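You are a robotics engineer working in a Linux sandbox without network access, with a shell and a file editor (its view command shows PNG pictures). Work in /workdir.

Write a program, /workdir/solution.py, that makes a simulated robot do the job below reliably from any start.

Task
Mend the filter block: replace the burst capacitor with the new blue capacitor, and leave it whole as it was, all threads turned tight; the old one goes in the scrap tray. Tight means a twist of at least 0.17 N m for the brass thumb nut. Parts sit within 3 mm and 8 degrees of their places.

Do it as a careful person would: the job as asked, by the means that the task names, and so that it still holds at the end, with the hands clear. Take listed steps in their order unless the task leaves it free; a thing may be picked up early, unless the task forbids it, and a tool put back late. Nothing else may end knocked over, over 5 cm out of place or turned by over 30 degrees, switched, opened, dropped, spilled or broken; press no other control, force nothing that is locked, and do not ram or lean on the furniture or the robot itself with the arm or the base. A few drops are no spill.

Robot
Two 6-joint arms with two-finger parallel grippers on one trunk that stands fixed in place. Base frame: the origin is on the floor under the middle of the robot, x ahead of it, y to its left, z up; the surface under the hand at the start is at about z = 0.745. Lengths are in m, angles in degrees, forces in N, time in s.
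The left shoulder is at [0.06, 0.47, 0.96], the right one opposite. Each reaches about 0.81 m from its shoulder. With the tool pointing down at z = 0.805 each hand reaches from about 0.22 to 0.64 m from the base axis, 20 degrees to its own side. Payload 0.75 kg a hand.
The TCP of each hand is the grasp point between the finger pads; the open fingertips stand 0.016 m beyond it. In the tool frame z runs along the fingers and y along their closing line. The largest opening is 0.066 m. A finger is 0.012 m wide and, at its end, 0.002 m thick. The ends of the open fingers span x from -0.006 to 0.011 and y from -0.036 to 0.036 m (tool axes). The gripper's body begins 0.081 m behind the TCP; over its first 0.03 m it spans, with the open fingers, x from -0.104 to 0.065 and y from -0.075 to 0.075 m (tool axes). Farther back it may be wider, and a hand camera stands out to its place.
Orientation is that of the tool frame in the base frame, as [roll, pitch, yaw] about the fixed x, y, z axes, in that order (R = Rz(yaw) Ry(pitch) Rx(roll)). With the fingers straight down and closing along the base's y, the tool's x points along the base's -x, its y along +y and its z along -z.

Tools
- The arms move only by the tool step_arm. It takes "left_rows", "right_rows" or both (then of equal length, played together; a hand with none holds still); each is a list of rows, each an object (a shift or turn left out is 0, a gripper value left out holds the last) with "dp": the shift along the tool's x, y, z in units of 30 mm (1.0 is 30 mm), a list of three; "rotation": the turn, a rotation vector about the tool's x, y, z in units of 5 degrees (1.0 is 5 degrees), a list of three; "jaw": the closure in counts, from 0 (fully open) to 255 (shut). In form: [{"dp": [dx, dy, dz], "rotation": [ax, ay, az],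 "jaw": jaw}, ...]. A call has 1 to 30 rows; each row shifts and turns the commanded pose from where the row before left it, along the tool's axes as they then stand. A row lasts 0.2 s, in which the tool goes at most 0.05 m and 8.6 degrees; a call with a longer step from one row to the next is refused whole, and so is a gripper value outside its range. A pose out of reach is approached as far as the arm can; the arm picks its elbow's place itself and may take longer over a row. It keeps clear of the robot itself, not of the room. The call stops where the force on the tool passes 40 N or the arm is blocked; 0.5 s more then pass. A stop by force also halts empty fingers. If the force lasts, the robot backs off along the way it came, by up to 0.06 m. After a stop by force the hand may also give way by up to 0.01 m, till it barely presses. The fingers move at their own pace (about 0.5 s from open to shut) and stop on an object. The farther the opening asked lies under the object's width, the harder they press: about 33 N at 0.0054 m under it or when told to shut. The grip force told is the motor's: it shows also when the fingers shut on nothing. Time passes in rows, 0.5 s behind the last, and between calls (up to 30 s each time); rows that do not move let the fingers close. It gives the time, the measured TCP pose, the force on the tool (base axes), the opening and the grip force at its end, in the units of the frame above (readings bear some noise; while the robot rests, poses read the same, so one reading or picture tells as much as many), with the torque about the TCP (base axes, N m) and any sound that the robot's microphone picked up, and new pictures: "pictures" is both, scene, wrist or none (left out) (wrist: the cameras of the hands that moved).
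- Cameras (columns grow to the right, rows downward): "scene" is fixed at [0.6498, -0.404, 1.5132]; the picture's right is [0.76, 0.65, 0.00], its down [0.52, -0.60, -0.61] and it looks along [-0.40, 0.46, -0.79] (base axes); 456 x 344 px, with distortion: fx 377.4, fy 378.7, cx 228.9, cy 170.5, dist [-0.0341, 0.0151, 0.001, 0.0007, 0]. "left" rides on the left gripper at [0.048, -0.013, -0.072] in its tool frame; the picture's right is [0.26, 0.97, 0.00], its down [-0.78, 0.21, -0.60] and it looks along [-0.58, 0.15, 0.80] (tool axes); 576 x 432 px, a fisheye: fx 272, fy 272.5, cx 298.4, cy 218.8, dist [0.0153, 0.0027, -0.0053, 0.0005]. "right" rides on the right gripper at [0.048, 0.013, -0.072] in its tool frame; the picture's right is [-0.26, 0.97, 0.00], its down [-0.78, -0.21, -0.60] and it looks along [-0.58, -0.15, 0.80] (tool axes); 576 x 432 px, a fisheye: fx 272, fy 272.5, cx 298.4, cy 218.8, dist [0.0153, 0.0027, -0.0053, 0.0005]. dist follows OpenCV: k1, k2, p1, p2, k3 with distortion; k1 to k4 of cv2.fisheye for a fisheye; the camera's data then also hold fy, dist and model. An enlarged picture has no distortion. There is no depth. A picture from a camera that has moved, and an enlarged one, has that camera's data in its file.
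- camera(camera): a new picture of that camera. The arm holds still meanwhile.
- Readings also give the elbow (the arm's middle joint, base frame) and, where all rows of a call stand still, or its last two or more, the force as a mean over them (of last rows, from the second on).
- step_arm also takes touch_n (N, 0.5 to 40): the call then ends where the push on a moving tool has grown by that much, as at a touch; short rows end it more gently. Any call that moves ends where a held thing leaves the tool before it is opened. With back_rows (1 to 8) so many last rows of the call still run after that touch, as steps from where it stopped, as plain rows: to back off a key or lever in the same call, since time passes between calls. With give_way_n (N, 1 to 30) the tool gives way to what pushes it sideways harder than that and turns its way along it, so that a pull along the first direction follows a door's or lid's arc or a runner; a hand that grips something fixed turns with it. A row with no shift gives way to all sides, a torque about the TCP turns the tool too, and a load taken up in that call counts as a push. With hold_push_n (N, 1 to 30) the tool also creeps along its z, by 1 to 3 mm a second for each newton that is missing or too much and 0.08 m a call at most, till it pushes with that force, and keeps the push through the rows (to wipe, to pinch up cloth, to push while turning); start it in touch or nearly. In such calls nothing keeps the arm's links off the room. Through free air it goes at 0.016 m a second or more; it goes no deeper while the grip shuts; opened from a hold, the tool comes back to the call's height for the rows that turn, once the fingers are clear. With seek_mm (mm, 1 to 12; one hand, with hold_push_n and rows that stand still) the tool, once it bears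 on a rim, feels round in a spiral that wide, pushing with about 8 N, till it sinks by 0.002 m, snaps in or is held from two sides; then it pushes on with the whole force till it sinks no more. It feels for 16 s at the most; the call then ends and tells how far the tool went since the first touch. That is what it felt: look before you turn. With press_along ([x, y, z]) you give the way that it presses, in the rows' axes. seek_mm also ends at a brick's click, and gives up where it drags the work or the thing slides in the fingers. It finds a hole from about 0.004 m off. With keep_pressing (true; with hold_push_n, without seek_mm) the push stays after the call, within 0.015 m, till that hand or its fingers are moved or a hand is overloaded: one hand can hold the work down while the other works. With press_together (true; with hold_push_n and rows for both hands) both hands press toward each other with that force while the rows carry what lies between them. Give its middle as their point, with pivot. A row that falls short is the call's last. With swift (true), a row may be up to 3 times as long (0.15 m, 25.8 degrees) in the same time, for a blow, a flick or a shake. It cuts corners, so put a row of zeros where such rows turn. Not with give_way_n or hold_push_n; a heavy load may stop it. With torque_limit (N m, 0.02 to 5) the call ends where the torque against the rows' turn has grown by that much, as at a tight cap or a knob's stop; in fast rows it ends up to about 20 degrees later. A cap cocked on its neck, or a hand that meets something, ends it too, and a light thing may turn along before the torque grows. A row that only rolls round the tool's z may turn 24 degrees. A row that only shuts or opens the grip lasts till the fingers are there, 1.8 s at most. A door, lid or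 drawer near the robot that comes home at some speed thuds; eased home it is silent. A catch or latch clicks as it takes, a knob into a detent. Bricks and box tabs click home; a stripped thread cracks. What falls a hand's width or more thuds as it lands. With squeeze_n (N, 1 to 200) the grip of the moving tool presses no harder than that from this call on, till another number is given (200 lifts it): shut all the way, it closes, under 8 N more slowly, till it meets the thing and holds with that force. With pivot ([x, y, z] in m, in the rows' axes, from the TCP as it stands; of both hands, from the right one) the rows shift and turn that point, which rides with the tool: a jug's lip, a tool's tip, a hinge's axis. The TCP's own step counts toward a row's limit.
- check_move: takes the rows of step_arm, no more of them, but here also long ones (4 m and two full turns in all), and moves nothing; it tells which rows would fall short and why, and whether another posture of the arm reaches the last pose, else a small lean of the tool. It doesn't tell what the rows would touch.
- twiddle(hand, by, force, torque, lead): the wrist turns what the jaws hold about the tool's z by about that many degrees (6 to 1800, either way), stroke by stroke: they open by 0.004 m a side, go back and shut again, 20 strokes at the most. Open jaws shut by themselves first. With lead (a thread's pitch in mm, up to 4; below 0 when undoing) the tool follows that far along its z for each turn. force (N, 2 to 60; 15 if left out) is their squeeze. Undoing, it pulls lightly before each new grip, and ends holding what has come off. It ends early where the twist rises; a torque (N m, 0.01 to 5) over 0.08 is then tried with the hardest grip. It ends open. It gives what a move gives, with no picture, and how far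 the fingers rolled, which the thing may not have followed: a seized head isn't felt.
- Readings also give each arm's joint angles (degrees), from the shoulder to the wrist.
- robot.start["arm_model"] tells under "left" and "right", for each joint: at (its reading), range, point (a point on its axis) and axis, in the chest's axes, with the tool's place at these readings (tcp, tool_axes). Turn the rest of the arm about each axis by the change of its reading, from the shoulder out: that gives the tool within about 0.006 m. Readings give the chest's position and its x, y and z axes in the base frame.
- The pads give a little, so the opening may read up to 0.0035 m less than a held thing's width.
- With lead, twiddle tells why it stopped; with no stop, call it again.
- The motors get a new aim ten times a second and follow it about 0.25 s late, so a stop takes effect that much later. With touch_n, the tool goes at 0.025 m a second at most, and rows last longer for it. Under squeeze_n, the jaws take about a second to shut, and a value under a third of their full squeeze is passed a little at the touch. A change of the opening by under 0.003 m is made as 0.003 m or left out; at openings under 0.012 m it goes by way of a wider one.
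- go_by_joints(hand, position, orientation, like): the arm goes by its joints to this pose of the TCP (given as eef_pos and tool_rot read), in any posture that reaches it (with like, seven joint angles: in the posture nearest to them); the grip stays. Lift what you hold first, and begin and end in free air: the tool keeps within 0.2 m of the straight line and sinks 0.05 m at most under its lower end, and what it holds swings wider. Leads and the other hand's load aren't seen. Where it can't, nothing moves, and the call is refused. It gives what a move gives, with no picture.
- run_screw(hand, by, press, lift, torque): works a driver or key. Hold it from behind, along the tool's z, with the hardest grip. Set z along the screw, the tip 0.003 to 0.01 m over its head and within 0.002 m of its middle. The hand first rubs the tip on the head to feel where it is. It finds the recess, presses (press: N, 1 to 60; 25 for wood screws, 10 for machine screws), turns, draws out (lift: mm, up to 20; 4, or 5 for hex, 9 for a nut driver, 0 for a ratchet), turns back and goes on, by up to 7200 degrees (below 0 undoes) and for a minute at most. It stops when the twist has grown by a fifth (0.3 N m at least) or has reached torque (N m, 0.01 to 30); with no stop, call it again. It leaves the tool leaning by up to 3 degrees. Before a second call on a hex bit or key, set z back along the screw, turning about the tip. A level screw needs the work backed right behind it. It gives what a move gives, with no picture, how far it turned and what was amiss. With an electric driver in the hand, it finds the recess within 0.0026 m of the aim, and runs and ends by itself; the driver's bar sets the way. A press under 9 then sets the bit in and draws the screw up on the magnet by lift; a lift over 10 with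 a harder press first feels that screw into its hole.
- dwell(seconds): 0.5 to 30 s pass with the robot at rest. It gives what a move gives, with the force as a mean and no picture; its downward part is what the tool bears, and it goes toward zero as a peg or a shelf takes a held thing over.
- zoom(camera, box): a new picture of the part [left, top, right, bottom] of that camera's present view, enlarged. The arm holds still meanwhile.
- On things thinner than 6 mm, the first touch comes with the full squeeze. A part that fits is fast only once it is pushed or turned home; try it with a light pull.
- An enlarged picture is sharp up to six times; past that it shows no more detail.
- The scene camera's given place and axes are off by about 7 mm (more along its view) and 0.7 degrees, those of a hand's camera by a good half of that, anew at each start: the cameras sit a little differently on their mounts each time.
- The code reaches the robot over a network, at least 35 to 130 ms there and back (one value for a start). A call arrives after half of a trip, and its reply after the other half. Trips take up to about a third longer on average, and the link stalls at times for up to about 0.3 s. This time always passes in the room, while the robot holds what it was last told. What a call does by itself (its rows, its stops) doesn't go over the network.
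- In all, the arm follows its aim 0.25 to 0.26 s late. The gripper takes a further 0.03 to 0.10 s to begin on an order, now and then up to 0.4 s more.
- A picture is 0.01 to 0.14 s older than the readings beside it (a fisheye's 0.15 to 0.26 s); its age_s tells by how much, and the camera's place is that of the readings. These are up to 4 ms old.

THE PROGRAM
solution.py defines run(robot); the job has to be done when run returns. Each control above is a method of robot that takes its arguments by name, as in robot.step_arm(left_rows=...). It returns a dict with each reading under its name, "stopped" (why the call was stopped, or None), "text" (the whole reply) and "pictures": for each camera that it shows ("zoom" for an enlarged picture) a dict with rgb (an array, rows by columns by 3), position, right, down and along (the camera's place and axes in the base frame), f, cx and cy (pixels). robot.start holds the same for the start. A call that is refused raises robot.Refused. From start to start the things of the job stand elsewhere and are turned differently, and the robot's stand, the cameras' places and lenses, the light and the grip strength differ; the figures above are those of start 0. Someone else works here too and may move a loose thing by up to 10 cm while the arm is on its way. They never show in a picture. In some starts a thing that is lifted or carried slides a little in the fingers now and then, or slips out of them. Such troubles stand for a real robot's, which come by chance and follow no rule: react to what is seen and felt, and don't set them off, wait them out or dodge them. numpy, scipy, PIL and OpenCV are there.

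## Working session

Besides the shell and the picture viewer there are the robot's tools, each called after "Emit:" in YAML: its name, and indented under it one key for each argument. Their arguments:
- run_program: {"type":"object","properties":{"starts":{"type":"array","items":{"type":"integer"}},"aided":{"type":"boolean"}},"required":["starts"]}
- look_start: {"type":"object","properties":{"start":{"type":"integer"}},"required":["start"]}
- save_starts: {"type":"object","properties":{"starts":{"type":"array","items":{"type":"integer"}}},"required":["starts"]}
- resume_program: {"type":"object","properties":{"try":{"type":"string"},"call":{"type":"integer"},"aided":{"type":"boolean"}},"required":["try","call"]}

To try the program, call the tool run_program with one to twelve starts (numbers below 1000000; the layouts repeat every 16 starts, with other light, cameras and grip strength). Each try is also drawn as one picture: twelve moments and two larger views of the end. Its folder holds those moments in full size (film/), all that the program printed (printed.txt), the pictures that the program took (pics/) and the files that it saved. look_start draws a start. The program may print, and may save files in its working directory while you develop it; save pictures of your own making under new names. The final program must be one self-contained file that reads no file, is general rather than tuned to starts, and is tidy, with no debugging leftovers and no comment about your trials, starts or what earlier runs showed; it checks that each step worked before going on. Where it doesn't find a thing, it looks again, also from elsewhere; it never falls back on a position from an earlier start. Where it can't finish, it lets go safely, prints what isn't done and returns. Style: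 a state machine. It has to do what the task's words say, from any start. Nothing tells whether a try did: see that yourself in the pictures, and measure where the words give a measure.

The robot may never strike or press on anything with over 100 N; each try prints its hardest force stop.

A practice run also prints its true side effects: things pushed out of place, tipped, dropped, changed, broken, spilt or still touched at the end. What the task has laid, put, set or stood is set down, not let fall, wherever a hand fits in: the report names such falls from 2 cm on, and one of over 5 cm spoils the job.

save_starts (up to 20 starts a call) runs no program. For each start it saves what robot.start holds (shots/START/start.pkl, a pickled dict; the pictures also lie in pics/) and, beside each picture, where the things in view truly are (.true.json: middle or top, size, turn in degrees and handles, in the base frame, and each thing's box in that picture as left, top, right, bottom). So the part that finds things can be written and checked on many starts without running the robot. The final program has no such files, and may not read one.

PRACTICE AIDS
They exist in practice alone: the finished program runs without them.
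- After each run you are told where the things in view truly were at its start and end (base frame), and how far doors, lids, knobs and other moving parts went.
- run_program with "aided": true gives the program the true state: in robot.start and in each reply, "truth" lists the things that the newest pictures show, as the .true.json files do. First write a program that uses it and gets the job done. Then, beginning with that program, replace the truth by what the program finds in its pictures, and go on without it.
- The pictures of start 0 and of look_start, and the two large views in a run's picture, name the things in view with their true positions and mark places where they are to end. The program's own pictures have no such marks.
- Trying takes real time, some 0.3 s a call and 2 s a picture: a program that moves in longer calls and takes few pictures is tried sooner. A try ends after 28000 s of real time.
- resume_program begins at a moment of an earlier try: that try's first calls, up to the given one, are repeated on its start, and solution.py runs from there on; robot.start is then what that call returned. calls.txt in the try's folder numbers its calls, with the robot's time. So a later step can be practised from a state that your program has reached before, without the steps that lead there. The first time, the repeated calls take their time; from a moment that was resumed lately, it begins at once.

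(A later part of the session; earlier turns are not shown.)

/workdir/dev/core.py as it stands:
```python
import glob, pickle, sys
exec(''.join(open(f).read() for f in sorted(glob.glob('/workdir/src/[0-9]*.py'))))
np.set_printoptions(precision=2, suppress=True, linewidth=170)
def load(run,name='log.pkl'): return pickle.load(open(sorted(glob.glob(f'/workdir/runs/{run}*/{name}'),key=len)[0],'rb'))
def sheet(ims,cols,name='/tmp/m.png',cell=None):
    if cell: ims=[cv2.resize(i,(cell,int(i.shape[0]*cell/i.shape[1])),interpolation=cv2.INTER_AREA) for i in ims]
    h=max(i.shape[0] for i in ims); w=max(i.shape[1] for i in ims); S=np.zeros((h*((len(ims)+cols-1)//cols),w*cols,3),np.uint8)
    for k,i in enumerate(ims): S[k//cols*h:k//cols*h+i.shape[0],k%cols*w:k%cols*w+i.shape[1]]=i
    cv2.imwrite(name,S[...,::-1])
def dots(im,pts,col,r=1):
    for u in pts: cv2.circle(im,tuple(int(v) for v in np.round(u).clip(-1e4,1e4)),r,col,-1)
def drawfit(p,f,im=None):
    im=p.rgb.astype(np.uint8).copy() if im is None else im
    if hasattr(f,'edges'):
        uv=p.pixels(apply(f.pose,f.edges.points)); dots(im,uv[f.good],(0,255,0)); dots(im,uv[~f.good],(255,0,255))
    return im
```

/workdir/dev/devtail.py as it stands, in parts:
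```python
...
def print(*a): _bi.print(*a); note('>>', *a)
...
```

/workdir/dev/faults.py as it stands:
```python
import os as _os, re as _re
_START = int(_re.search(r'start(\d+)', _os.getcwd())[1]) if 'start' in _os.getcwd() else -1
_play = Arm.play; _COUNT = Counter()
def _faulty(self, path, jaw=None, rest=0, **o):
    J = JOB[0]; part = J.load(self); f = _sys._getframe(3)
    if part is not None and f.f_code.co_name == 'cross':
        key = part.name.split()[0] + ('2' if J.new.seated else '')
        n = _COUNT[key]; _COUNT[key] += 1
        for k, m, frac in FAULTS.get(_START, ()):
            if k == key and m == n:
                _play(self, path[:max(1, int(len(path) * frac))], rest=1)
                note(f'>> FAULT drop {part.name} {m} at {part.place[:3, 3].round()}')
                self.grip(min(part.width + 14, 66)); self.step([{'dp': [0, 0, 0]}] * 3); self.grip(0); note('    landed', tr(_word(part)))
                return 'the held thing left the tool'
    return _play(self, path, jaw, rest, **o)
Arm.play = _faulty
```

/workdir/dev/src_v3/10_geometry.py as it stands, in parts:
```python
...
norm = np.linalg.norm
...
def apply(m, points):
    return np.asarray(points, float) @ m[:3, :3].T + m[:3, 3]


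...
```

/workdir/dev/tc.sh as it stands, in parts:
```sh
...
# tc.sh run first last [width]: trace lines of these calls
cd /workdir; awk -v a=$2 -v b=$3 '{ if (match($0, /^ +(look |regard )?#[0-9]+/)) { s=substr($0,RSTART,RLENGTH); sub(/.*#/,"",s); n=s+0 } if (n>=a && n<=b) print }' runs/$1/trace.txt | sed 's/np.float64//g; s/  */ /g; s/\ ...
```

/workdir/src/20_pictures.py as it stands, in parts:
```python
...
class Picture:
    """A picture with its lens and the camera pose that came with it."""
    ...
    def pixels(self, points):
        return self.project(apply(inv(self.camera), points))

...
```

Emit:
run_program:
  starts: [66,67,68,69,71,72,73,74,75,76,77,18]
  aided: true

```text
start 66: the program ran to its end; ended at 1149 s after 496 calls; force stops 0; side effects: none; picture: runs/039_start66/film.png
truly, at the start (base frame, m): grey filter cover middle [0.375, 0.03, 0.8], turned -90.0 degrees; blue capacitor middle [0.387, 0.226, 0.768], turned -55.0 degrees; brass thumb nut middle [0.375, 0.094, 0.823], turned -90.0 degrees; brass thumb nut middle [0.375, -0.034, 0.823], turned -90.0 degrees; scrap tray top [0.398, -0.195, 0.761], turned -90.0 degrees; scrap tray middle [0.398, -0.195, 0.769], turned -90.0 degrees; filter block middle [0.403, 0.03, 0.793], turned -90.0 degrees; filter board middle [0.388, 0.03, 0.761], turned -90.0 degrees; speaker plug middle [0.528, -0.17, 0.752], turned -177.0 degrees; dummy load middle [0.607, -0.09, 0.781], turned -90.0 degrees; blackened fuse middle [0.537, 0.215, 0.779], turned -90.0 degrees; spare preamp valve middle [0.585, 0.245, 0.798], turned -90.0 degrees; speaker lead middle [0.574, -0.315, 0.748]
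truly, at the end (base frame, m): grey filter cover middle [0.313, 0.246, 0.775], turned -90.0 degrees; blue capacitor middle [0.374, 0.067, 0.797], turned -90.0 degrees; blue capacitor middle [0.387, 0.225, 0.768], turned -55.0 degrees; blue capacitor middle [0.374, -0.009, 0.797], turned -90.0 degrees; brass thumb nut middle [0.297, 0.049, 0.762], turned 173.0 degrees; brass thumb nut middle [0.296, 0.0, 0.762], turned 144.0 degrees; burst capacitor middle [0.374, 0.029, 0.804], turned -90.0 degrees; scrap tray top [0.398, -0.195, 0.761], turned -90.0 degrees; scrap tray middle [0.398, -0.195, 0.769], turned -90.0 degrees; spare power valve middle [0.58, 0.42, 0.817], turned -90.0 degrees; spare rectifier valve middle [0.58, 0.36, 0.815], turned -90.0 degrees; blackened fuse middle [0.537, 0.215, 0.779], turned -90.0 degrees; valve rack middle [0.565, 0.3, 0.756], turned -90.0 degrees; spare preamp valve middle [0.585, 0.245, 0.798], turned -90.0 degrees; speaker lead middle [0.574, -0.315, 0.748]; speaker plug middle [0.528, -0.17, 0.752], turned -177.0 degrees
truly, parts that move: test button slides from 0 (shut) to 2 (open) mm: -0 at the start, -0 to -0 on the way, -0 at the end; valve type knob turns from -50 (shut) to 100 (open) degrees: -0 at the start, -0 to -0 on the way, -0 at the end; bench outlet switch turns from -12 (shut) to 12 (open) degrees: -12 at the start, -12 to -12 on the way, -12 at the end
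scrap_old: the right hand was stopped: the held thing left the tool
check_tray: the burst capacitor is not in the scrap tray
scrap_old: the burst capacitor does not stay in sight
check_tray: the burst capacitor is not in the scrap tray
scrap_old: the burst capacitor does not stay in sight
check_tray: the burst capacitor is not in the scrap tray
scrap_old: the burst capacitor does not stay in sight
check_tray: the burst capacitor is not in the scrap tray
scrap_old: the burst capacitor does not stay in sight
check_tray: the burst capacitor is not in the scrap tray
scrap_old: the burst capacitor does not stay in sight
Not done: the burst capacitor is not in the scrap tray
Not done: the new capacitor is not in its clips
Not done: the cover is not on the block
Not done: the left nut is not tight
Not done: the right nut is not tight

start 67: the program ran to its end; ended at 777 s after 358 calls; force stops 0; side effects: ht burst was dropped, not set down; picture: runs/039_start67/film.png
truly, at the start (base frame, m): grey filter cover middle [0.425, 0.08, 0.8], turned -90.0 degrees; blue capacitor middle [0.344, 0.152, 0.768], turned -86.0 degrees; brass thumb nut middle [0.425, 0.144, 0.823], turned -90.0 degrees; brass thumb nut middle [0.425, 0.016, 0.823], turned -90.0 degrees; scrap tray top [0.448, -0.145, 0.761], turned -90.0 degrees; filter block middle [0.453, 0.08, 0.793], turned -90.0 degrees; filter board middle [0.438, 0.08, 0.761], turned -90.0 degrees; blackened fuse middle [0.587, 0.265, 0.779], turned -90.0 degrees; scrap tray middle [0.448, -0.145, 0.769], turned -90.0 degrees; spare preamp valve middle [0.635, 0.295, 0.798], turned -90.0 degrees; spare rectifier valve middle [0.63, 0.41, 0.815], turned -90.0 degrees; valve rack middle [0.615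, 0.35, 0.756], turned -90.0 degrees; spare power valve middle [0.63, 0.47, 0.817], turned -90.0 degrees
truly, at the end (base frame, m): grey filter cover middle [0.387, 0.3, 0.775], turned -90.0 degrees; blue capacitor middle [0.424, 0.119, 0.797], turned -90.0 degrees; blue capacitor middle [0.344, 0.152, 0.768], turned -86.0 degrees; blue capacitor middle [0.424, 0.043, 0.797], turned -90.0 degrees; brass thumb nut middle [0.349, 0.101, 0.762], turned 174.0 degrees; brass thumb nut middle [0.345, 0.052, 0.762], turned 174.0 degrees; burst capacitor middle [0.392, -0.051, 0.768], turned 124.0 degrees; scrap tray top [0.448, -0.149, 0.761], turned -89.0 degrees; scrap tray middle [0.448, -0.149, 0.769], turned -89.0 degrees; glass fuse middle [0.587, 0.31, 0.779], turned -90.0 degrees; spare rectifier valve middle [0.63, 0.41, 0.815], turned -90.0 degrees; blackened fuse middle [0.587, 0.265, 0.779], turned -90.0 degrees; valve rack middle [0.615, 0.35, 0.756], turned -90.0 degrees; spare preamp valve middle [0.635, 0.295, 0.798], turned -90.0 degrees; filter block middle [0.452, 0.081, 0.793], turned -90.0 degrees; speaker lead middle [0.624, -0.265, 0.748]
truly, parts that move: test button slides from 0 (shut) to 2 (open) mm: -0 at the start, -0 to -0 on the way, -0 at the end; valve type knob turns from -50 (shut) to 100 (open) degrees: -0 at the start, -0 to -0 on the way, -0 at the end; bench outlet switch turns from -12 (shut) to 12 (open) degrees: -12 at the start, -12 to -12 on the way, -12 at the end
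scrap_old: the left hand was stopped: the held thing left the tool
check_tray: the burst capacitor is not in the scrap tray
scrap_old: the burst capacitor is nowhere to be seen
check_tray: the burst capacitor is nowhere to be seen
check_tray: the burst capacitor is not in the scrap tray
scrap_old: the burst capacitor is nowhere to be seen
check_tray: the burst capacitor is nowhere to be seen
check_tray: the burst capacitor is nowhere to be seen
check_tray: the burst capacitor is nowhere to be seen
Not done: the burst capacitor is not in the scrap tray
Not done: the new capacitor is not in its clips
Not done: the cover is not on the block
Not done: the left nut is not tight
Not done: the right nut is not tight

start 68: the program ran to its end; ended at 765 s after 391 calls; force stops 0; side effects: none; picture: runs/039_start68/film.png
truly, at the start (base frame, m): grey filter cover middle [0.425, -0.02, 0.8], turned -90.0 degrees; blue capacitor middle [0.411, 0.216, 0.768], turned 60.0 degrees; brass thumb nut middle [0.425, 0.044, 0.823], turned -90.0 degrees; brass thumb nut middle [0.425, -0.084, 0.823], turned -90.0 degrees; scrap tray top [0.448, -0.245, 0.761], turned -90.0 degrees; filter block middle [0.453, -0.02, 0.793], turned -90.0 degrees; scrap tray middle [0.448, -0.245, 0.769], turned -90.0 degrees; filter board middle [0.438, -0.02, 0.761], turned -90.0 degrees; speaker plug middle [0.578, -0.22, 0.752], turned -177.0 degrees; spare preamp valve middle [0.635, 0.195, 0.798], turned -90.0 degrees; spare rectifier valve middle [0.63, 0.31, 0.815], turned -90.0 degrees; dummy load middle [0.657, -0.14, 0.781], turned -90.0 degrees; valve rack middle [0.615, 0.25, 0.756], turned -90.0 degrees; spare power valve middle [0.63, 0.37, 0.817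], turned -90.0 degrees
truly, at the end (base frame, m): grey filter cover middle [0.433, -0.018, 0.81], turned -90.0 degrees; blue capacitor middle [0.424, 0.017, 0.797], turned -90.0 degrees; blue capacitor middle [0.424, -0.021, 0.797], turned -90.0 degrees; blue capacitor middle [0.424, -0.059, 0.797], turned -90.0 degrees; brass thumb nut middle [0.346, -0.001, 0.762], turned 173.0 degrees; brass thumb nut middle [0.346, -0.053, 0.762], turned 144.0 degrees; burst capacitor middle [0.422, -0.259, 0.772], turned -60.0 degrees; scrap tray top [0.448, -0.245, 0.761], turned -90.0 degrees; scrap tray middle [0.448, -0.245, 0.769], turned -90.0 degrees; spare power valve middle [0.63, 0.37, 0.817], turned -90.0 degrees; spare rectifier valve middle [0.63, 0.31, 0.815], turned -90.0 degrees; glass fuse middle [0.587, 0.21, 0.779], turned -90.0 degrees; speaker plug middle [0.578, -0.22, 0.752], turned -177.0 degrees; speaker lead middle [0.624, -0.365, 0.748]; valve rack middle [0.615, 0.25, 0.756], turned -90.0 degrees; blackened fuse middle [0.587, 0.165, 0.779], turned -90.0 degrees
truly, parts that move: test button slides from 0 (shut) to 2 (open) mm: -0 at the start, -0 to -0 on the way, -0 at the end; valve type knob turns from -50 (shut) to 100 (open) degrees: -0 at the start, -0 to -0 on the way, -0 at the end; bench outlet switch turns from -12 (shut) to 12 (open) degrees: -12 at the start, -12 to -12 on the way, -12 at the end
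seat_new: the left hand was stopped: the held thing left the tool
seat_cover: the right hand was stopped: the held thing left the tool
seat_cover: the cover is nowhere to be seen
seat_cover: the cover is nowhere to be seen
seat_cover: the cover is nowhere to be seen
seat_cover: the cover is nowhere to be seen
seat_cover: the cover is nowhere to be seen
Not done: the cover is not on the block
Not done: the left nut is not tight
Not done: the right nut is not tight

start 69: the program ran to its end; ended at 602 s after 294 calls; force stops 0; side effects: ht cap1 on the floor; picture: runs/039_start69/film.png
truly, at the start (base frame, m): grey filter cover middle [0.375, 0.13, 0.8], turned -90.0 degrees; blue capacitor middle [0.339, 0.267, 0.768], turned 44.0 degrees; brass thumb nut middle [0.375, 0.194, 0.823], turned -90.0 degrees; brass thumb nut middle [0.375, 0.066, 0.823], turned -90.0 degrees; scrap tray top [0.398, -0.095, 0.761], turned -90.0 degrees; scrap tray middle [0.398, -0.095, 0.769], turned -90.0 degrees; filter block middle [0.403, 0.13, 0.793], turned -90.0 degrees; filter board middle [0.388, 0.13, 0.761], turned -90.0 degrees; speaker plug middle [0.528, -0.07, 0.752], turned -177.0 degrees; dummy load middle [0.608, 0.01, 0.781], turned -90.0 degrees; speaker lead middle [0.574, -0.215, 0.748]; spare rectifier valve middle [0.58, 0.46, 0.815], turned -90.0 degrees; spare preamp valve middle [0.585, 0.345, 0.798], turned -90.0 degrees; spare power valve middle [0.58, 0.52, 0.817], turned -90.0 degrees; valve rack middle [0.565, 0.4, 0.756], turned -90.0 degrees; amplifier cord middle [0.661, -0.228, 0.768]
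truly, at the end (base frame, m): grey filter cover middle [0.372, 0.379, 0.775], turned 0.0 degrees; blue capacitor middle [0.374, 0.168, 0.797], turned -90.0 degrees; blue capacitor middle [0.374, 0.092, 0.797], turned -90.0 degrees; brass thumb nut middle [0.296, 0.15, 0.762], turned 173.0 degrees; brass thumb nut middle [0.296, 0.099, 0.762], turned 174.0 degrees; burst capacitor middle [0.375, -0.08, 0.772], turned -151.0 degrees; scrap tray top [0.398, -0.095, 0.761], turned -90.0 degrees; glass fuse middle [0.537, 0.36, 0.779], turned -90.0 degrees; blackened fuse middle [0.537, 0.315, 0.779], turned -90.0 degrees; spare rectifier valve middle [0.58, 0.46, 0.815], turned -90.0 degrees; spare preamp valve middle [0.585, 0.345, 0.798], turned -90.0 degrees; filter block middle [0.402, 0.13, 0.793], turned -90.0 degrees; valve rack middle [0.565, 0.4, 0.756], turned -90.0 degrees; filter board middle [0.388, 0.13, 0.761], turned -90.0 degrees; rectifier retainer middle [0.623, -0.537, 0.857], turned to -0.0 degrees (shut 0.0, open 14.0); scrap tray middle [0.398, -0.095, 0.769], turned -90.0 degrees
truly, parts that move: valve type knob turns from -50 (shut) to 100 (open) degrees: -0 at the start, -0 to -0 on the way, -0 at the end; test button slides from 0 (shut) to 2 (open) mm: -0 at the start, -0 to -0 on the way, -0 at the end; rectifier retainer turns from 0 (shut) to 14 (open) degrees: -0 at the start, -0 to -0 on the way, -0 at the end; bench outlet switch turns from -12 (shut) to 12 (open) degrees: -12 at the start, -12 to -12 on the way, -12 at the end; valve tester switch turns from -12 (shut) to 12 (open) degrees: -12 at the start, -12 to -12 on the way, -12 at the end
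seat_new: the left hand was stopped: the held thing left the tool
seat_new: the new capacitor is nowhere to be seen
seat_new: the new capacitor is nowhere to be seen
seat_new: the new capacitor is nowhere to be seen
seat_new: the new capacitor is nowhere to be seen
seat_new: the new capacitor is nowhere to be seen
Not done: the new capacitor is not in its clips
Not done: the cover is not on the block
Not done: the left nut is not tight
Not done: the right nut is not tight

start 71: the program ran to its end; ended at 611 s after 337 calls; force stops 0; side effects: none; picture: runs/039_start71/film.png
truly, at the start (base frame, m): grey filter cover middle [0.375, -0.02, 0.8], turned -90.0 degrees; blue capacitor middle [0.356, 0.11, 0.768], turned 76.0 degrees; brass thumb nut middle [0.375, 0.044, 0.823], turned -90.0 degrees; brass thumb nut middle [0.375, -0.084, 0.823], turned -90.0 degrees; scrap tray top [0.398, -0.245, 0.761], turned -90.0 degrees; filter block middle [0.403, -0.02, 0.793], turned -90.0 degrees; filter board middle [0.388, -0.02, 0.761], turned -90.0 degrees; spare preamp valve middle [0.585, 0.195, 0.798], turned -90.0 degrees; scrap tray middle [0.398, -0.245, 0.769], turned -90.0 degrees; valve rack middle [0.565, 0.25, 0.756], turned -90.0 degrees; spare rectifier valve middle [0.58, 0.31, 0.815], turned -90.0 degrees; spare power valve middle [0.58, 0.37, 0.817], turned -90.0 degrees; dummy load middle [0.607, -0.14, 0.781], turned -90.0 degrees; speaker plug middle [0.528, -0.22, 0.752], turned -177.0 degrees; test button middle [0.717, 0.155, 0.822], slid to -0.0 (shut 0.0, open 0.002); bench outlet switch middle [0.709, 0.05, 0.784], turned to -12.0 degrees (shut -12.0, open 12.0)
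truly, at the end (base frame, m): grey filter cover middle [0.298, -0.221, 0.775], turned -90.0 degrees; blue capacitor middle [0.374, 0.017, 0.797], turned -90.0 degrees; blue capacitor middle [0.375, -0.02, 0.802], turned -91.0 degrees; blue capacitor middle [0.374, -0.059, 0.797], turned -90.0 degrees; brass thumb nut middle [0.303, 0.156, 0.762], turned 144.0 degrees; brass thumb nut middle [0.296, -0.041, 0.762], turned 143.0 degrees; burst capacitor middle [0.419, -0.258, 0.772], turned -60.0 degrees; scrap tray top [0.398, -0.245, 0.761], turned -90.0 degrees; scrap tray middle [0.398, -0.245, 0.769], turned -90.0 degrees; spare power valve middle [0.58, 0.37, 0.817], turned -90.0 degrees; spare rectifier valve middle [0.58, 0.31, 0.815], turned -90.0 degrees; speaker lead middle [0.574, -0.365, 0.748]; glass fuse middle [0.537, 0.21, 0.779], turned -90.0 degrees; speaker plug middle [0.528, -0.22, 0.752], turned -177.0 degrees; valve rack middle [0.565, 0.25, 0.756], turned -90.0 degrees; blackened fuse middle [0.537, 0.165, 0.779], turned -90.0 degrees
truly, parts that move: test button slides from 0 (shut) to 2 (open) mm: -0 at the start, -0 to -0 on the way, -0 at the end; bench outlet switch turns from -12 (shut) to 12 (open) degrees: -12 at the start, -12 to -12 on the way, -12 at the end; valve type knob turns from -50 (shut) to 100 (open) degrees: -0 at the start, -0 to -0 on the way, -0 at the end
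seat_new: the left hand was stopped: the held thing left the tool
seat_new: the new capacitor does not stay in sight
seat_new: the new capacitor does not stay in sight
seat_new: the new capacitor does not stay in sight
seat_new: the new capacitor does not stay in sight
seat_new: the new capacitor does not stay in sight
Not done: the new capacitor is not in its clips
Not done: the cover is not on the block
Not done: the left nut is not tight
Not done: the right nut is not tight

start 72: the program ran to its end; ended at 632 s after 272 calls; force stops 0; side effects: none; picture: runs/039_start72/film.png
truly, at the start (base frame, m): grey filter cover middle [0.375, 0.03, 0.8], turned -90.0 degrees; blue capacitor middle [0.293, 0.071, 0.768], turned -38.0 degrees; brass thumb nut middle [0.375, 0.094, 0.823], turned -90.0 degrees; brass thumb nut middle [0.375, -0.034, 0.823], turned -90.0 degrees; scrap tray top [0.398, -0.195, 0.761], turned -90.0 degrees; scrap tray middle [0.398, -0.195, 0.769], turned -90.0 degrees; filter block middle [0.403, 0.03, 0.793], turned -90.0 degrees; filter board middle [0.388, 0.03, 0.761], turned -90.0 degrees; speaker plug middle [0.528, -0.17, 0.752], turned -177.0 degrees; dummy load middle [0.608, -0.09, 0.781], turned -90.0 degrees; blackened fuse middle [0.537, 0.215, 0.779], turned -90.0 degrees; speaker lead middle [0.574, -0.315, 0.748]; glass fuse middle [0.537, 0.26, 0.779], turned -90.0 degrees; spare preamp valve middle [0.585, 0.245, 0.798], turned -90.0 degrees
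truly, at the end (base frame, m): grey filter cover middle [0.366, 0.032, 0.81], turned -90.0 degrees; blue capacitor middle [0.375, 0.068, 0.797], turned -90.0 degrees; blue capacitor middle [0.293, 0.071, 0.768], turned -38.0 degrees; blue capacitor middle [0.375, -0.008, 0.797], turned -90.0 degrees; brass thumb nut middle [0.412, 0.261, 0.762], turned 172.0 degrees; brass thumb nut middle [0.296, 0.012, 0.762], turned 147.0 degrees; burst capacitor middle [0.375, 0.03, 0.797], turned -90.0 degrees; scrap tray top [0.398, -0.195, 0.761], turned -90.0 degrees; scrap tray middle [0.398, -0.195, 0.769], turned -90.0 degrees; spare power valve middle [0.58, 0.42, 0.817], turned -90.0 degrees; spare rectifier valve middle [0.58, 0.36, 0.815], turned -90.0 degrees; glass fuse middle [0.537, 0.26, 0.779], turned -90.0 degrees; valve rack middle [0.565, 0.3, 0.756], turned -90.0 degrees; blackened fuse middle [0.537, 0.215, 0.779], turned -90.0 degrees; spare preamp valve middle [0.585, 0.245, 0.798], turned -90.0 degrees; speaker lead middle [0.574, -0.315, 0.748]
truly, parts that move: bench outlet switch turns from -12 (shut) to 12 (open) degrees: -12 at the start, -12 to -12 on the way, -12 at the end; test button slides from 0 (shut) to 2 (open) mm: -0 at the start, -0 to -0 on the way, -0 at the end; valve tester switch turns from -12 (shut) to 12 (open) degrees: -12 at the start, -12 to -12 on the way, -12 at the end; valve type knob turns from -50 (shut) to 100 (open) degrees: -0 at the start, -0 to -0 on the way, -0 at the end
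put_aside: the right hand was stopped: stopped in row 27 (right hand): the held thing left the tool; the commanded pose is now the measured one
put_aside: the left hand was stopped: the held thing left the tool
put_aside: the left hand was stopped: stopped in row 3 (left hand): the held thing left the tool; the commanded pose is now the measured one
put_aside: the cover is nowhere to be seen
put_aside: the cover is nowhere to be seen
put_aside: the cover is nowhere to be seen
put_aside: the cover is nowhere to be seen
Not done: the burst capacitor is not in the scrap tray
Not done: the new capacitor is not in its clips
Not done: the cover is not on the block
Not done: the left nut is not tight
Not done: the right nut is not tight

start 73: the program ran to its end; ended at 579 s after 255 calls; force stops 0; side effects: ht cover on the floor; picture: runs/039_start73/film.png
truly, at the start (base frame, m): grey filter cover middle [0.425, 0.18, 0.8], turned -90.0 degrees; blue capacitor middle [0.344, 0.121, 0.768], turned -176.0 degrees; brass thumb nut middle [0.425, 0.244, 0.823], turned -90.0 degrees; brass thumb nut middle [0.425, 0.116, 0.823], turned -90.0 degrees; scrap tray top [0.448, -0.045, 0.761], turned -90.0 degrees; scrap tray middle [0.448, -0.045, 0.769], turned -90.0 degrees; filter block middle [0.453, 0.18, 0.793], turned -90.0 degrees; filter board middle [0.438, 0.18, 0.761], turned -90.0 degrees; spare preamp valve middle [0.635, 0.395, 0.798], turned -90.0 degrees; spare rectifier valve middle [0.63, 0.51, 0.815], turned -90.0 degrees; speaker plug middle [0.578, -0.02, 0.752], turned -177.0 degrees; valve rack middle [0.615, 0.45, 0.756], turned -90.0 degrees; spare power valve middle [0.63, 0.57, 0.817], turned -90.0 degrees; dummy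 load middle [0.658, 0.06, 0.781], turned -90.0 degrees; valve type knob middle [0.761, 0.47, 0.829], turned to -0.0 degrees (shut -50.0, open 100.0); test button middle [0.767, 0.355, 0.822], slid to -0.0 (shut 0.0, open 0.002)
truly, at the end (base frame, m): grey filter cover middle [0.113, 0.343, 0.018], turned 3.0 degrees; blue capacitor middle [0.425, 0.219, 0.797], turned -90.0 degrees; blue capacitor middle [0.344, 0.121, 0.768], turned -176.0 degrees; blue capacitor middle [0.425, 0.143, 0.797], turned -90.0 degrees; brass thumb nut middle [0.347, 0.201, 0.762], turned 174.0 degrees; brass thumb nut middle [0.417, 0.036, 0.762], turned 143.0 degrees; burst capacitor middle [0.425, 0.181, 0.797], turned -90.0 degrees; scrap tray top [0.448, -0.045, 0.761], turned -90.0 degrees; filter block middle [0.453, 0.181, 0.793], turned -90.0 degrees; filter board middle [0.438, 0.18, 0.761], turned -90.0 degrees; glass fuse middle [0.587, 0.41, 0.779], turned -90.0 degrees; blackened fuse middle [0.587, 0.365, 0.779], turned -90.0 degrees; spare preamp valve middle [0.635, 0.395, 0.798], turned -90.0 degrees; spare rectifier valve middle [0.63, 0.51, 0.815], turned -90.0 degrees; valve rack middle [0.615, 0.45, 0.756], turned -90.0 degrees; rectifier retainer middle [0.673, -0.488, 0.857], turned to -0.0 degrees (shut 0.0, open 14.0)
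truly, parts that move: valve type knob turns from -50 (shut) to 100 (open) degrees: -0 at the start, -0 to -0 on the way, -0 at the end; test button slides from 0 (shut) to 2 (open) mm: -0 at the start, -0 to -0 on the way, -0 at the end; valve tester switch turns from -12 (shut) to 12 (open) degrees: -12 at the start, -12 to -12 on the way, -12 at the end; bench outlet switch turns from -12 (shut) to 12 (open) degrees: -12 at the start, -12 to -12 on the way, -12 at the end; rectifier retainer turns from 0 (shut) to 14 (open) degrees: -0 at the start, -0 to -0 on the way, -0 at the end
put_aside: the left hand was stopped: the held thing left the tool
put_aside: the cover is nowhere to be seen
put_aside: the cover is nowhere to be seen
put_aside: the cover is nowhere to be seen
put_aside: the cover is nowhere to be seen
put_aside: the cover is nowhere to be seen
Not done: the burst capacitor is not in the scrap tray
Not done: the new capacitor is not in its clips
Not done: the cover is not on the block
Not done: the left nut is not tight
Not done: the right nut is not tight

start 74: the program ran to its end; ended at 600 s after 345 calls; force stops 0; side effects: none; picture: runs/039_start74/film.png
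truly, at the start (base frame, m): grey filter cover middle [0.425, 0.13, 0.8], turned -90.0 degrees; blue capacitor middle [0.411, 0.294, 0.768], turned -63.0 degrees; brass thumb nut middle [0.425, 0.194, 0.823], turned -90.0 degrees; brass thumb nut middle [0.425, 0.066, 0.823], turned -90.0 degrees; scrap tray top [0.448, -0.095, 0.761], turned -90.0 degrees; scrap tray middle [0.448, -0.095, 0.769], turned -90.0 degrees; filter block middle [0.453, 0.13, 0.793], turned -90.0 degrees; filter board middle [0.438, 0.13, 0.761], turned -90.0 degrees; spare rectifier valve middle [0.63, 0.46, 0.815], turned -90.0 degrees; spare preamp valve middle [0.635, 0.345, 0.798], turned -90.0 degrees; spare power valve middle [0.63, 0.52, 0.817], turned -90.0 degrees; speaker plug middle [0.578, -0.07, 0.752], turned -177.0 degrees; valve rack middle [0.615, 0.4, 0.756], turned -90.0 degrees; dummy load middle [0.658, 0.01, 0.781], turned -90.0 degrees; valve type knob middle [0.761, 0.42, 0.829], turned to -0.0 degrees (shut -50.0, open 100.0); speaker lead middle [0.624, -0.215, 0.748]
truly, at the end (base frame, m): grey filter cover middle [0.425, 0.285, 0.787], turned -29.0 degrees; blue capacitor middle [0.424, 0.168, 0.797], turned -90.0 degrees; blue capacitor middle [0.424, 0.092, 0.797], turned -90.0 degrees; brass thumb nut middle [0.349, 0.277, 0.762], turned 172.0 degrees; brass thumb nut middle [0.345, 0.112, 0.762], turned 173.0 degrees; burst capacitor middle [0.424, 0.13, 0.797], turned -90.0 degrees; scrap tray top [0.448, -0.095, 0.761], turned -90.0 degrees; blackened fuse middle [0.587, 0.315, 0.779], turned -90.0 degrees; filter block middle [0.452, 0.13, 0.793], turned -90.0 degrees; filter board middle [0.438, 0.13, 0.761], turned -90.0 degrees; spare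 rectifier valve middle [0.63, 0.46, 0.815], turned -90.0 degrees; valve rack middle [0.615, 0.4, 0.756], turned -90.0 degrees; spare power valve middle [0.63, 0.52, 0.817], turned -90.0 degrees; scrap tray middle [0.448, -0.095, 0.769], turned -90.0 degrees; rectifier retainer middle [0.673, -0.538, 0.857], turned to -0.0 degrees (shut 0.0, open 14.0); speaker lead middle [0.624, -0.215, 0.748]
truly, parts that move: valve type knob turns from -50 (shut) to 100 (open) degrees: -0 at the start, -0 to -0 on the way, -0 at the end; test button slides from 0 (shut) to 2 (open) mm: -0 at the start, -0 to -0 on the way, -0 at the end; valve tester switch turns from -12 (shut) to 12 (open) degrees: -12 at the start, -12 to -12 on the way, -12 at the end; bench outlet switch turns from -12 (shut) to 12 (open) degrees: -12 at the start, -12 to -12 on the way, -12 at the end; rectifier retainer turns from 0 (shut) to 14 (open) degrees: -0 at the start, -0 to -0 on the way, -0 at the end
put_aside: the left hand was stopped: the held thing left the tool
put_aside: the cover does not stay in sight
put_aside: the cover does not stay in sight
put_aside: the cover does not stay in sight
put_aside: the cover does not stay in sight
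put_aside: the cover does not stay in sight
Not done: the burst capacitor is not in the scrap tray
Not done: the new capacitor is not in its clips
Not done: the cover is not on the block
Not done: the left nut is not tight
Not done: the right nut is not tight

start 75: the program ran to its end; ended at 720 s after 384 calls; force stops 0; side effects: none; picture: runs/039_start75/film.png
truly, at the start (base frame, m): grey filter cover middle [0.375, 0.08, 0.8], turned -90.0 degrees; blue capacitor middle [0.294, 0.128, 0.768], turned 177.0 degrees; brass thumb nut middle [0.375, 0.144, 0.823], turned -90.0 degrees; brass thumb nut middle [0.375, 0.016, 0.823], turned -90.0 degrees; scrap tray top [0.398, -0.145, 0.761], turned -90.0 degrees; scrap tray middle [0.398, -0.145, 0.769], turned -90.0 degrees; filter block middle [0.403, 0.08, 0.793], turned -90.0 degrees; glass fuse middle [0.537, 0.31, 0.779], turned -90.0 degrees; spare preamp valve middle [0.585, 0.295, 0.798], turned -90.0 degrees; spare rectifier valve middle [0.58, 0.41, 0.815], turned -90.0 degrees; filter board middle [0.388, 0.08, 0.761], turned -90.0 degrees; speaker plug middle [0.528, -0.12, 0.752], turned -177.0 degrees; spare power valve middle [0.58, 0.47, 0.817], turned -90.0 degrees; valve rack middle [0.565, 0.35, 0.756], turned -90.0 degrees; dummy load middle [0.608, -0.04, 0.781], turned -90.0 degrees; valve type knob middle [0.711, 0.37, 0.829], turned to -0.0 degrees (shut -50.0, open 100.0)
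truly, at the end (base frame, m): grey filter cover middle [0.375, 0.08, 0.8], turned -90.0 degrees; brass thumb nut middle [0.374, 0.145, 0.823], turned 128.0 degrees; brass thumb nut middle [0.374, 0.017, 0.823], turned 112.0 degrees; burst capacitor middle [0.415, -0.162, 0.772], turned 120.0 degrees; scrap tray top [0.398, -0.145, 0.761], turned -90.0 degrees; glass fuse middle [0.537, 0.31, 0.779], turned -90.0 degrees; spare rectifier valve middle [0.58, 0.41, 0.815], turned -90.0 degrees; blackened fuse middle [0.537, 0.265, 0.779], turned -90.0 degrees; scrap tray middle [0.398, -0.145, 0.769], turned -90.0 degrees; valve rack middle [0.565, 0.35, 0.756], turned -90.0 degrees; spare preamp valve middle [0.585, 0.295, 0.798], turned -90.0 degrees; speaker lead middle [0.574, -0.265, 0.748]; filter block middle [0.402, 0.081, 0.793], turned -90.0 degrees; filter board middle [0.388, 0.08, 0.761], turned -90.0 degrees; rectifier retainer middle [0.623, -0.587, 0.857], turned to -0.0 degrees (shut 0.0, open 14.0); speaker plug middle [0.528, -0.12, 0.752], turned -177.0 degrees
truly, parts that move: valve type knob turns from -50 (shut) to 100 (open) degrees: -0 at the start, -0 to -0 on the way, -0 at the end; test button slides from 0 (shut) to 2 (open) mm: -0 at the start, -0 to -0 on the way, -0 at the end; bench outlet switch turns from -12 (shut) to 12 (open) degrees: -12 at the start, -12 to -12 on the way, -12 at the end; valve tester switch turns from -12 (shut) to 12 (open) degrees: -12 at the start, -12 to -12 on the way, -12 at the end; rectifier retainer turns from 0 (shut) to 14 (open) degrees: -0 at the start, -0 to -0 on the way, -0 at the end
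put_aside: the left hand was stopped: the held thing left the tool
put_aside: the left hand was stopped: the held thing left the tool

start 76: the program ran to its end; ended at 493 s after 236 calls; force stops 0; side effects: none; picture: runs/039_start76/film.png
truly, at the start (base frame, m): grey filter cover middle [0.375, -0.02, 0.8], turned -90.0 degrees; blue capacitor middle [0.339, 0.173, 0.768], turned 1.0 degrees; brass thumb nut middle [0.375, 0.044, 0.823], turned -90.0 degrees; brass thumb nut middle [0.375, -0.084, 0.823], turned -90.0 degrees; scrap tray top [0.398, -0.245, 0.761], turned -90.0 degrees; scrap tray middle [0.398, -0.245, 0.769], turned -90.0 degrees; filter block middle [0.403, -0.02, 0.793], turned -90.0 degrees; filter board middle [0.388, -0.02, 0.761], turned -90.0 degrees; spare preamp valve middle [0.585, 0.195, 0.798], turned -90.0 degrees; spare rectifier valve middle [0.58, 0.31, 0.815], turned -90.0 degrees; speaker plug middle [0.528, -0.22, 0.752], turned -177.0 degrees; valve rack middle [0.565, 0.25, 0.756], turned -90.0 degrees; dummy load middle [0.608, -0.14, 0.781], turned -90.0 degrees; spare power valve middle [0.58, 0.37, 0.817], turned -90.0 degrees; speaker lead middle [0.574, -0.365, 0.748]; test button middle [0.717, 0.155, 0.822], slid to -0.0 (shut 0.0, open 0.002)
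truly, at the end (base frame, m): grey filter cover middle [0.375, -0.02, 0.8], turned -90.0 degrees; blue capacitor middle [0.339, 0.173, 0.768], turned 1.0 degrees; brass thumb nut middle [0.35, 0.114, 0.769], turned 81.0 degrees; brass thumb nut middle [0.375, -0.084, 0.823], turned -90.0 degrees; scrap tray top [0.398, -0.245, 0.761], turned -90.0 degrees; scrap tray middle [0.398, -0.245, 0.769], turned -90.0 degrees; spare rectifier valve middle [0.58, 0.31, 0.815], turned -90.0 degrees; glass fuse middle [0.537, 0.21, 0.779], turned -90.0 degrees; speaker plug middle [0.528, -0.22, 0.752], turned -177.0 degrees; speaker lead middle [0.574, -0.365, 0.748]; valve rack middle [0.565, 0.25, 0.756], turned -90.0 degrees; blackened fuse middle [0.537, 0.165, 0.779], turned -90.0 degrees; glass beaker middle [0.63, 0.455, 0.8], turned -90.0 degrees; spare preamp valve middle [0.585, 0.195, 0.798], turned -90.0 degrees; paint brush middle [0.57, 0.64, 0.753], turned -82.0 degrees; amplifier cord middle [0.661, -0.378, 0.768]
truly, parts that move: test button slides from 0 (shut) to 2 (open) mm: -0 at the start, -0 to -0 on the way, -0 at the end; valve type knob turns from -50 (shut) to 100 (open) degrees: -0 at the start, -0 to -0 on the way, -0 at the end; bench outlet switch turns from -12 (shut) to 12 (open) degrees: -12 at the start, -12 to -12 on the way, -12 at the end; valve tester switch turns from -12 (shut) to 12 (open) degrees: -12 at the start, -12 to -12 on the way, -12 at the end
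put_aside: the left hand was stopped: the held thing left the tool
recover: the left nut is nowhere to be seen
recover: the left nut is nowhere to be seen
recover: the left nut is nowhere to be seen
recover: the left nut is nowhere to be seen
recover: the left nut is nowhere to be seen
recover: the left nut is nowhere to be seen
Not done: the burst capacitor is not in the scrap tray
Not done: the new capacitor is not in its clips
Not done: the left nut is not tight

start 77: the program ran to its end; ended at 1795 s after 842 calls; force stops 0; side effects: none; picture: runs/039_start77/film.png
truly, at the start (base frame, m): grey filter cover middle [0.425, 0.03, 0.8], turned -90.0 degrees; blue capacitor middle [0.347, 0.036, 0.768], turned -103.0 degrees; brass thumb nut middle [0.425, 0.094, 0.823], turned -90.0 degrees; brass thumb nut middle [0.425, -0.034, 0.823], turned -90.0 degrees; scrap tray top [0.448, -0.195, 0.761], turned -90.0 degrees; filter block middle [0.453, 0.03, 0.793], turned -90.0 degrees; filter board middle [0.438, 0.03, 0.761], turned -90.0 degrees; blackened fuse middle [0.587, 0.215, 0.779], turned -90.0 degrees; scrap tray middle [0.448, -0.195, 0.769], turned -90.0 degrees; spare preamp valve middle [0.635, 0.245, 0.798], turned -90.0 degrees; spare rectifier valve middle [0.63, 0.36, 0.815], turned -90.0 degrees; valve rack middle [0.615, 0.3, 0.756], turned -90.0 degrees
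truly, at the end (base frame, m): grey filter cover middle [0.424, 0.029, 0.8], turned -90.0 degrees; brass thumb nut middle [0.424, 0.093, 0.823], turned 127.0 degrees; brass thumb nut middle [0.428, -0.024, 0.83], turned 161.0 degrees; burst capacitor middle [0.469, -0.213, 0.772], turned 120.0 degrees; scrap tray top [0.448, -0.197, 0.761], turned -90.0 degrees; scrap tray middle [0.448, -0.197, 0.769], turned -90.0 degrees; spare rectifier valve middle [0.63, 0.36, 0.815], turned -90.0 degrees; blackened fuse middle [0.587, 0.215, 0.779], turned -90.0 degrees; valve rack middle [0.615, 0.3, 0.756], turned -90.0 degrees; speaker lead middle [0.624, -0.315, 0.748]; speaker plug middle [0.578, -0.17, 0.752], turned -177.0 degrees; spare preamp valve middle [0.635, 0.245, 0.798], turned -90.0 degrees; glass beaker middle [0.68, 0.505, 0.8], turned -90.0 degrees
truly, parts that move: test button slides from 0 (shut) to 2 (open) mm: -0 at the start, -0 to -0 on the way, -0 at the end; bench outlet switch turns from -12 (shut) to 12 (open) degrees: -12 at the start, -12 to -12 on the way, -12 at the end; valve type knob turns from -50 (shut) to 100 (open) degrees: -0 at the start, -0 to -0 on the way, -0 at the end; valve tester switch turns from -12 (shut) to 12 (open) degrees: -12 at the start, -12 to -12 on the way, -12 at the end
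put_aside: the right hand was stopped: the held thing left the tool
seat_new: the left hand was stopped: the held thing left the tool
seat_nut: the right hand was stopped: the held thing left the tool
seat_nut: the right nut does not stay in sight
seat_nut: the right nut is nowhere to be seen
seat_nut: the right nut is nowhere to be seen
seat_nut: the right nut does not stay in sight
seat_nut: neither hand can take the right nut where it has to go
Not done: the right nut is not tight

start 18: the program ran to its end; ended at 795 s after 439 calls; force stops 0; side effects: none; picture: runs/039_start18/film.png
truly, at the start (base frame, m): grey filter cover middle [0.375, 0.03, 0.8], turned -90.0 degrees; blue capacitor middle [0.387, 0.226, 0.768], turned -55.0 degrees; brass thumb nut middle [0.375, 0.094, 0.823], turned -90.0 degrees; brass thumb nut middle [0.375, -0.034, 0.823], turned -90.0 degrees; scrap tray top [0.398, -0.195, 0.761], turned -90.0 degrees; filter block middle [0.403, 0.03, 0.793], turned -90.0 degrees; scrap tray middle [0.398, -0.195, 0.769], turned -90.0 degrees; filter board middle [0.388, 0.03, 0.761], turned -90.0 degrees; speaker plug middle [0.528, -0.17, 0.752], turned -177.0 degrees; dummy load middle [0.607, -0.09, 0.781], turned -90.0 degrees; spare preamp valve middle [0.585, 0.245, 0.798], turned -90.0 degrees; spare rectifier valve middle [0.58, 0.36, 0.815], turned -90.0 degrees; amplifier plug middle [0.705, 0.022, 0.793], turned -90.0 degrees; speaker lead middle [0.574, -0.315, 0.748]; valve rack middle [0.565, 0.3, 0.756], turned -90.0 degrees
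truly, at the end (base frame, m): grey filter cover middle [0.375, 0.029, 0.8], turned -90.0 degrees; brass thumb nut middle [0.374, 0.093, 0.823], turned 130.0 degrees; brass thumb nut middle [0.374, -0.035, 0.823], turned 130.0 degrees; burst capacitor middle [0.421, -0.207, 0.772], turned -60.0 degrees; scrap tray top [0.398, -0.195, 0.761], turned -90.0 degrees; scrap tray middle [0.398, -0.195, 0.769], turned -90.0 degrees; glass fuse middle [0.537, 0.26, 0.779], turned -90.0 degrees; blackened fuse middle [0.537, 0.215, 0.779], turned -90.0 degrees; valve rack middle [0.565, 0.3, 0.756], turned -90.0 degrees; spare preamp valve middle [0.585, 0.245, 0.798], turned -90.0 degrees; speaker lead middle [0.574, -0.315, 0.748]; speaker plug middle [0.528, -0.17, 0.752], turned -177.0 degrees; filter block middle [0.402, 0.029, 0.793], turned -90.0 degrees; filter board middle [0.388, 0.03, 0.761], turned -90.0 degrees; amplifier cord middle [0.661, -0.328, 0.768]
truly, parts that move: test button slides from 0 (shut) to 2 (open) mm: -0 at the start, -0 to -0 on the way, -0 at the end; valve type knob turns from -50 (shut) to 100 (open) degrees: -0 at the start, -0 to -0 on the way, -0 at the end; bench outlet switch turns from -12 (shut) to 12 (open) degrees: -12 at the start, -12 to -12 on the way, -12 at the end
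put_aside: the left nut is not in the fingers
put_aside: the cover is not in the fingers
```

```bash
cd /workdir; for s in 18 72; do grep -B5 -A7 -E ">> put_aside: the.*(not in the fingers|row)" runs/039_start$s/trace.txt | sed 's/  */ /g; s/play.//; s/ tilt=[^]]*]//; s/ sp=.* gap/ gap/' | cut -c1-150; echo; done
```

```text
 look #54 share 0.93 of 1 spread 0.98 err [15.58 15.97 -0.97 0.84 0.23 0.22]
 regard #55 left nut True share 0.90 of 1 held [ 0.09 0.3 18.09] change [ 0.09 0.3 -1.41 -0.07 -1.16 -0. ] place [-75.03 19.11 -32.06] <brass t [-75, 
 #56 t=118 l set_down n=3 p=[-77.5 20.2 -29.8] j=30 gap=22.2 
 #57 t=120 l set_down n=17 touch=4 p=[-76.7 18.4 -34. ] j=30 gap=22.8 stopped in row 6 
 #58 t=121 l set_down n=15 touch=7 p=[-76.2 18.3 -34.1] j=30 gap=0.0 stopped in row 4 
>> put_aside: the left nut is not in the fingers
== recover at call 58
 #60 t=127 l back_off n=18 p=[-76.4 20.5 48.7] j=30 gap=0.0 
 #61 t=129 l cross n=7 p=[-32.2 -0.2 129.9] j=57 gap=66.0 
 look #62 share 0.99 of 1 spread 0.62 err [15.5 15.54 -0.55 0.84 0.32 -0.38]
 recognise left nut True share 0.85 of 1 [-79.49 16.47 -61.68] yaw -30 lean 0.2 <brass t [-79, 16, -56] 175.0 0> <brass t [1, -64, 5] -90.0 0>
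== put_aside at call 62
 #63 t=144 l cross n=5 p=[-75.1 15.2 54.9] j=31 gap=66.0 
--
 #138 t=291 l enclose n=3 p=[ 0.5 -3.2 -2.8] j=-35 gap=66.0 
 #139 t=292 l enclose n=3 p=[-0.3 0.7 -2.2] j=-35 gap=66.0 
 #140 t=293 l enclose n=3 p=[ 0.7 -3.4 1.7] j=-35 gap=66.0 
 #141 t=295 l grip/take n=1 squee=200 p=[ 0.9 -3.4 1.7] j=-36 gap=57.4 
 #142 t=297 l lift n=14 p=[ 5.8 -0.5 22.9] j=-36 gap=0.0 stopped in row 10 
>> put_aside: the cover is not in the fingers
== recover at call 142
 #144 t=300 l back_off n=6 p=[ 3.8 1.8 45.7] j=-36 gap=0.0 
== put_aside at call 144
 #145 t=308 l cross n=1 p=[ 3.3 2.5 51.9] j=-36 gap=0.0 
 #146 t=312 l cross n=16 p=[-29.1 1.8 133.8] j=57 gap=66.0 
 look #147 share 0.90 of 1 spread 1.43 err [14.65 15.34 -1.53 0.82 0.02 -0.19]
 recognise cover True share 0.78 of 1 [-1.02 0.86 -0.25] yaw 0 lean 0.3 <grey fi [-1, 1, -18] -90.0 0>

 #99 t=212 r roll/undo_nut n=10 torqu=0.15 p=[ 0. -63.6 24.4] j=-160 gap=22.0 
 #100 t=215 r comes_off n=9 touch=6 p=[ -0.3 -64.3 43.6] j=-160 gap=22.0 
== put_aside at call 100
 #101 t=226 r cross n=1 p=[ -0.5 -63.4 52. ] j=-160 gap=22.0 
 #102 t=232 r cross n=27 p=[-73.7 -20.5 54. ] j=31 gap=0.0 stopped in row 27 
>> put_aside: the right hand was stopped: stopped in row 27 (right hand): the held thing left the tool; the commanded pose is now the measured one
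== recover at call 102
 #104 t=238 r cross n=16 p=[ -81.8 -417. 150.3] j=16 gap=0.0 
 #105 t=241 l cross n=15 p=[-30.2 -1.1 117.8] j=59 gap=66.0 
 look #106 share 0.99 of 1 spread 0.51 err [-4.53 -2.36 -1.17 2.16 -1.21 -2.24]
 recognise right nut True share 0.97 of 1 [-70.65 -25.72 -61.81] yaw 30 lean 0.0 <brass t [38, 231, -56] 172.0 0> <brass t [-70, -26, -56] 151.0 0>
== put_aside at call 106
 #107 t=259 l cross n=15 p=[-76.2 362.6 152.7] j=17 gap=66.0 
--
 #150 t=336 l enclose n=8 touch=8 p=[ 2.2 -7. 3.9] j=-34 gap=66.0 
 #151 t=337 l enclose n=4 touch=8 p=[ 0.8 -2. -2.6] j=-35 gap=66.0 
 #152 t=339 l grip/take n=1 squee=200 p=[-0.5 -1.8 -2.5] j=-35 gap=57.4 
 #153 t=342 l lift n=14 p=[-1.2 -0.7 25.5] j=-35 gap=57.2 
 #154 t=343 l cross n=3 p=[ 0.4 0.2 68. ] j=-35 gap=0.0 stopped in row 3 
>> put_aside: the left hand was stopped: stopped in row 3 (left hand): the held thing left the tool; the commanded pose is now the measured one
== recover at call 154
== put_aside at call 155
 #156 t=356 l cross n=16 p=[-30.4 2. 128.3] j=58 gap=65.6 
 look #157 share 0.44 of 5 spread inf err [-4.53 -2.36 -1.17 2.16 -1.21 -2.24]
 recognise cover False share 0.54 of 35 [ 0.81 0.71 69.22] yaw -1 lean 1.7 <grey fi [-9, 2, -8] -90.0 24>
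 #158 t=359 l cross n=6 p=[ 70.8 -1. 129. ] j=51 gap=65.6 
 look #159 share 0.97 of 1 spread 1.85 err [-4.67 0.07 -1.28 2.35 -1.22 -1.97]
```

```bash
cd /workdir; cat > dev/cases.py <<'E'
exec(open('/workdir/dev/core.py').read())
import io,time
class U(pickle.Unpickler):
    def find_class(s,mod,name):
        return globals()[name] if name in globals() and isinstance(globals()[name],type) and not mod.startswith(('numpy','scipy')) else super().find_class(mod,name)
    def persistent_load(s,p): return None if p=='robot' else np.zeros(p,np.float32)
def word(p): return {'Nut':'nut','Cover':'cover','Tray':'tray'}.get(type(p).__name__,'burst' if 'burst' in p.name else 'blue cap')
def cases(run,kind='recognise'):
    L=load(run); org=None
    for l in L:
        for x in l[3].get('truth',[]):
            if x['name']=='filter block' and 'centre' in x and org is None: org=1000*np.array(x['centre'])-[28,0,-25]
    for k,n,b in load(run,'cases.pkl'):
        if k!=kind: continue
        J,args=U(io.BytesIO(b)).load()
        if kind=='recognise':
            part,cam,tool,gap,spread=args
            i=max(i for i in range(n) if L[i][3].get('pictures')); o=L[i][3]
            p=Picture(list(o['pictures'].values())[0],J.link.origin); p.camera,p.tool,p.gap,p.spread=cam,tool,gap,spread
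            for x in o.get('truth',[]):
                if x['name']=='filter block' and 'centre' in x: org=1000*np.array(x['centre'])-[28,0,-25]
            T=[(1000*np.array(x['centre'])-org,x.get('yaw'),x.get('tilt')) for x in o.get('truth',[]) if word(part) in x['name'] and 'centre' in x]
            T=[t for t in T if not any(q is not part and type(q) is type(part) and q.pose is not None and norm(apply(q.place,(0,0,5.5*isinstance(q,Nut)))-t[0])<8 for q in J.parts)]
            yield i+1,J,part,p,T
def crop(p,at,r=60,size=300,im=None):
    im=p.rgb.astype(np.uint8) if im is None else im
    c=p.pixels(at); s=r*p.focal[0]/norm(at-p.camera[:3,3]); k=size/2/s
    M=np.array([[k,0,size/2-k*c[0]],[0,k,size/2-k*c[1]]]); return cv2.warpAffine(im,M,(size,size),flags=cv2.INTER_CUBIC),M
E
cat > dev/t30.py <<'E'
exec(open('/workdir/dev/cases.py').read())
ims=[]
for s,name,after in ((66,'burst',0),(67,'burst',0),(68,'cover',250),(71,'new',190),(72,'cover',155),(74,'cover',112),(76,'left',0),(77,'right',380)):
    C=[c for c in cases(f'039_start{s}') if c[2].name.startswith(name) and c[0]>after and c[4]]
    C.sort(key=lambda c:norm(c[3].camera[:3,3]-c[4][0][0]))
    print(s,len(C),[(c[0],c[4][0][0].round(),c[4][0][1:],round(norm(c[3].camera[:3,3]-c[4][0][0]))) for c in (C[0],C[-1])])
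    c=C[len(C)//8]; ims.append(crop(c[3],c[4][0][0],100 if name=='cover' else 55,380)[0])
sheet(ims,4)
E
python3 dev/t30.py
```

```text
66 97 [(445, array([  0.,   0., -14.]), (-90.0, 2), 136), (296, array([  0.,   0., -14.]), (-90.0, 2), 246)]
67 70 [(171, array([ -32., -132.,  -50.]), (124.0, 92), 145), (224, array([ -32., -132.,  -50.]), (124.0, 92), 438)]
68 48 [(306, array([ 9.,  3., -8.]), (-90.0, 24), 198), (266, array([ 9.,  3., -8.]), (-90.0, 24), 315)]
71 45 [(308, array([  1.,   1., -16.]), (-91.0, 15), 149), (323, array([  1.,   1., -16.]), (-91.0, 15), 243)]
72 40 [(159, array([-9.,  2., -8.]), (-90.0, 24), 212), (263, array([-9.,  2., -8.]), (-90.0, 24), 312)]
74 75 [(140, array([  1., 155., -31.]), (-29.0, 11), 137), (221, array([  1., 155., -31.]), (-29.0, 11), 256)]
76 60 [(69, array([-25., 134., -49.]), (81.0, 90), 245), (231, array([-25., 134., -49.]), (81.0, 90), 437)]
77 163 [(777, array([  4., -53.,  12.]), (161.0, 90), 121), (647, array([  4., -53.,  12.]), (161.0, 90), 341)]
```

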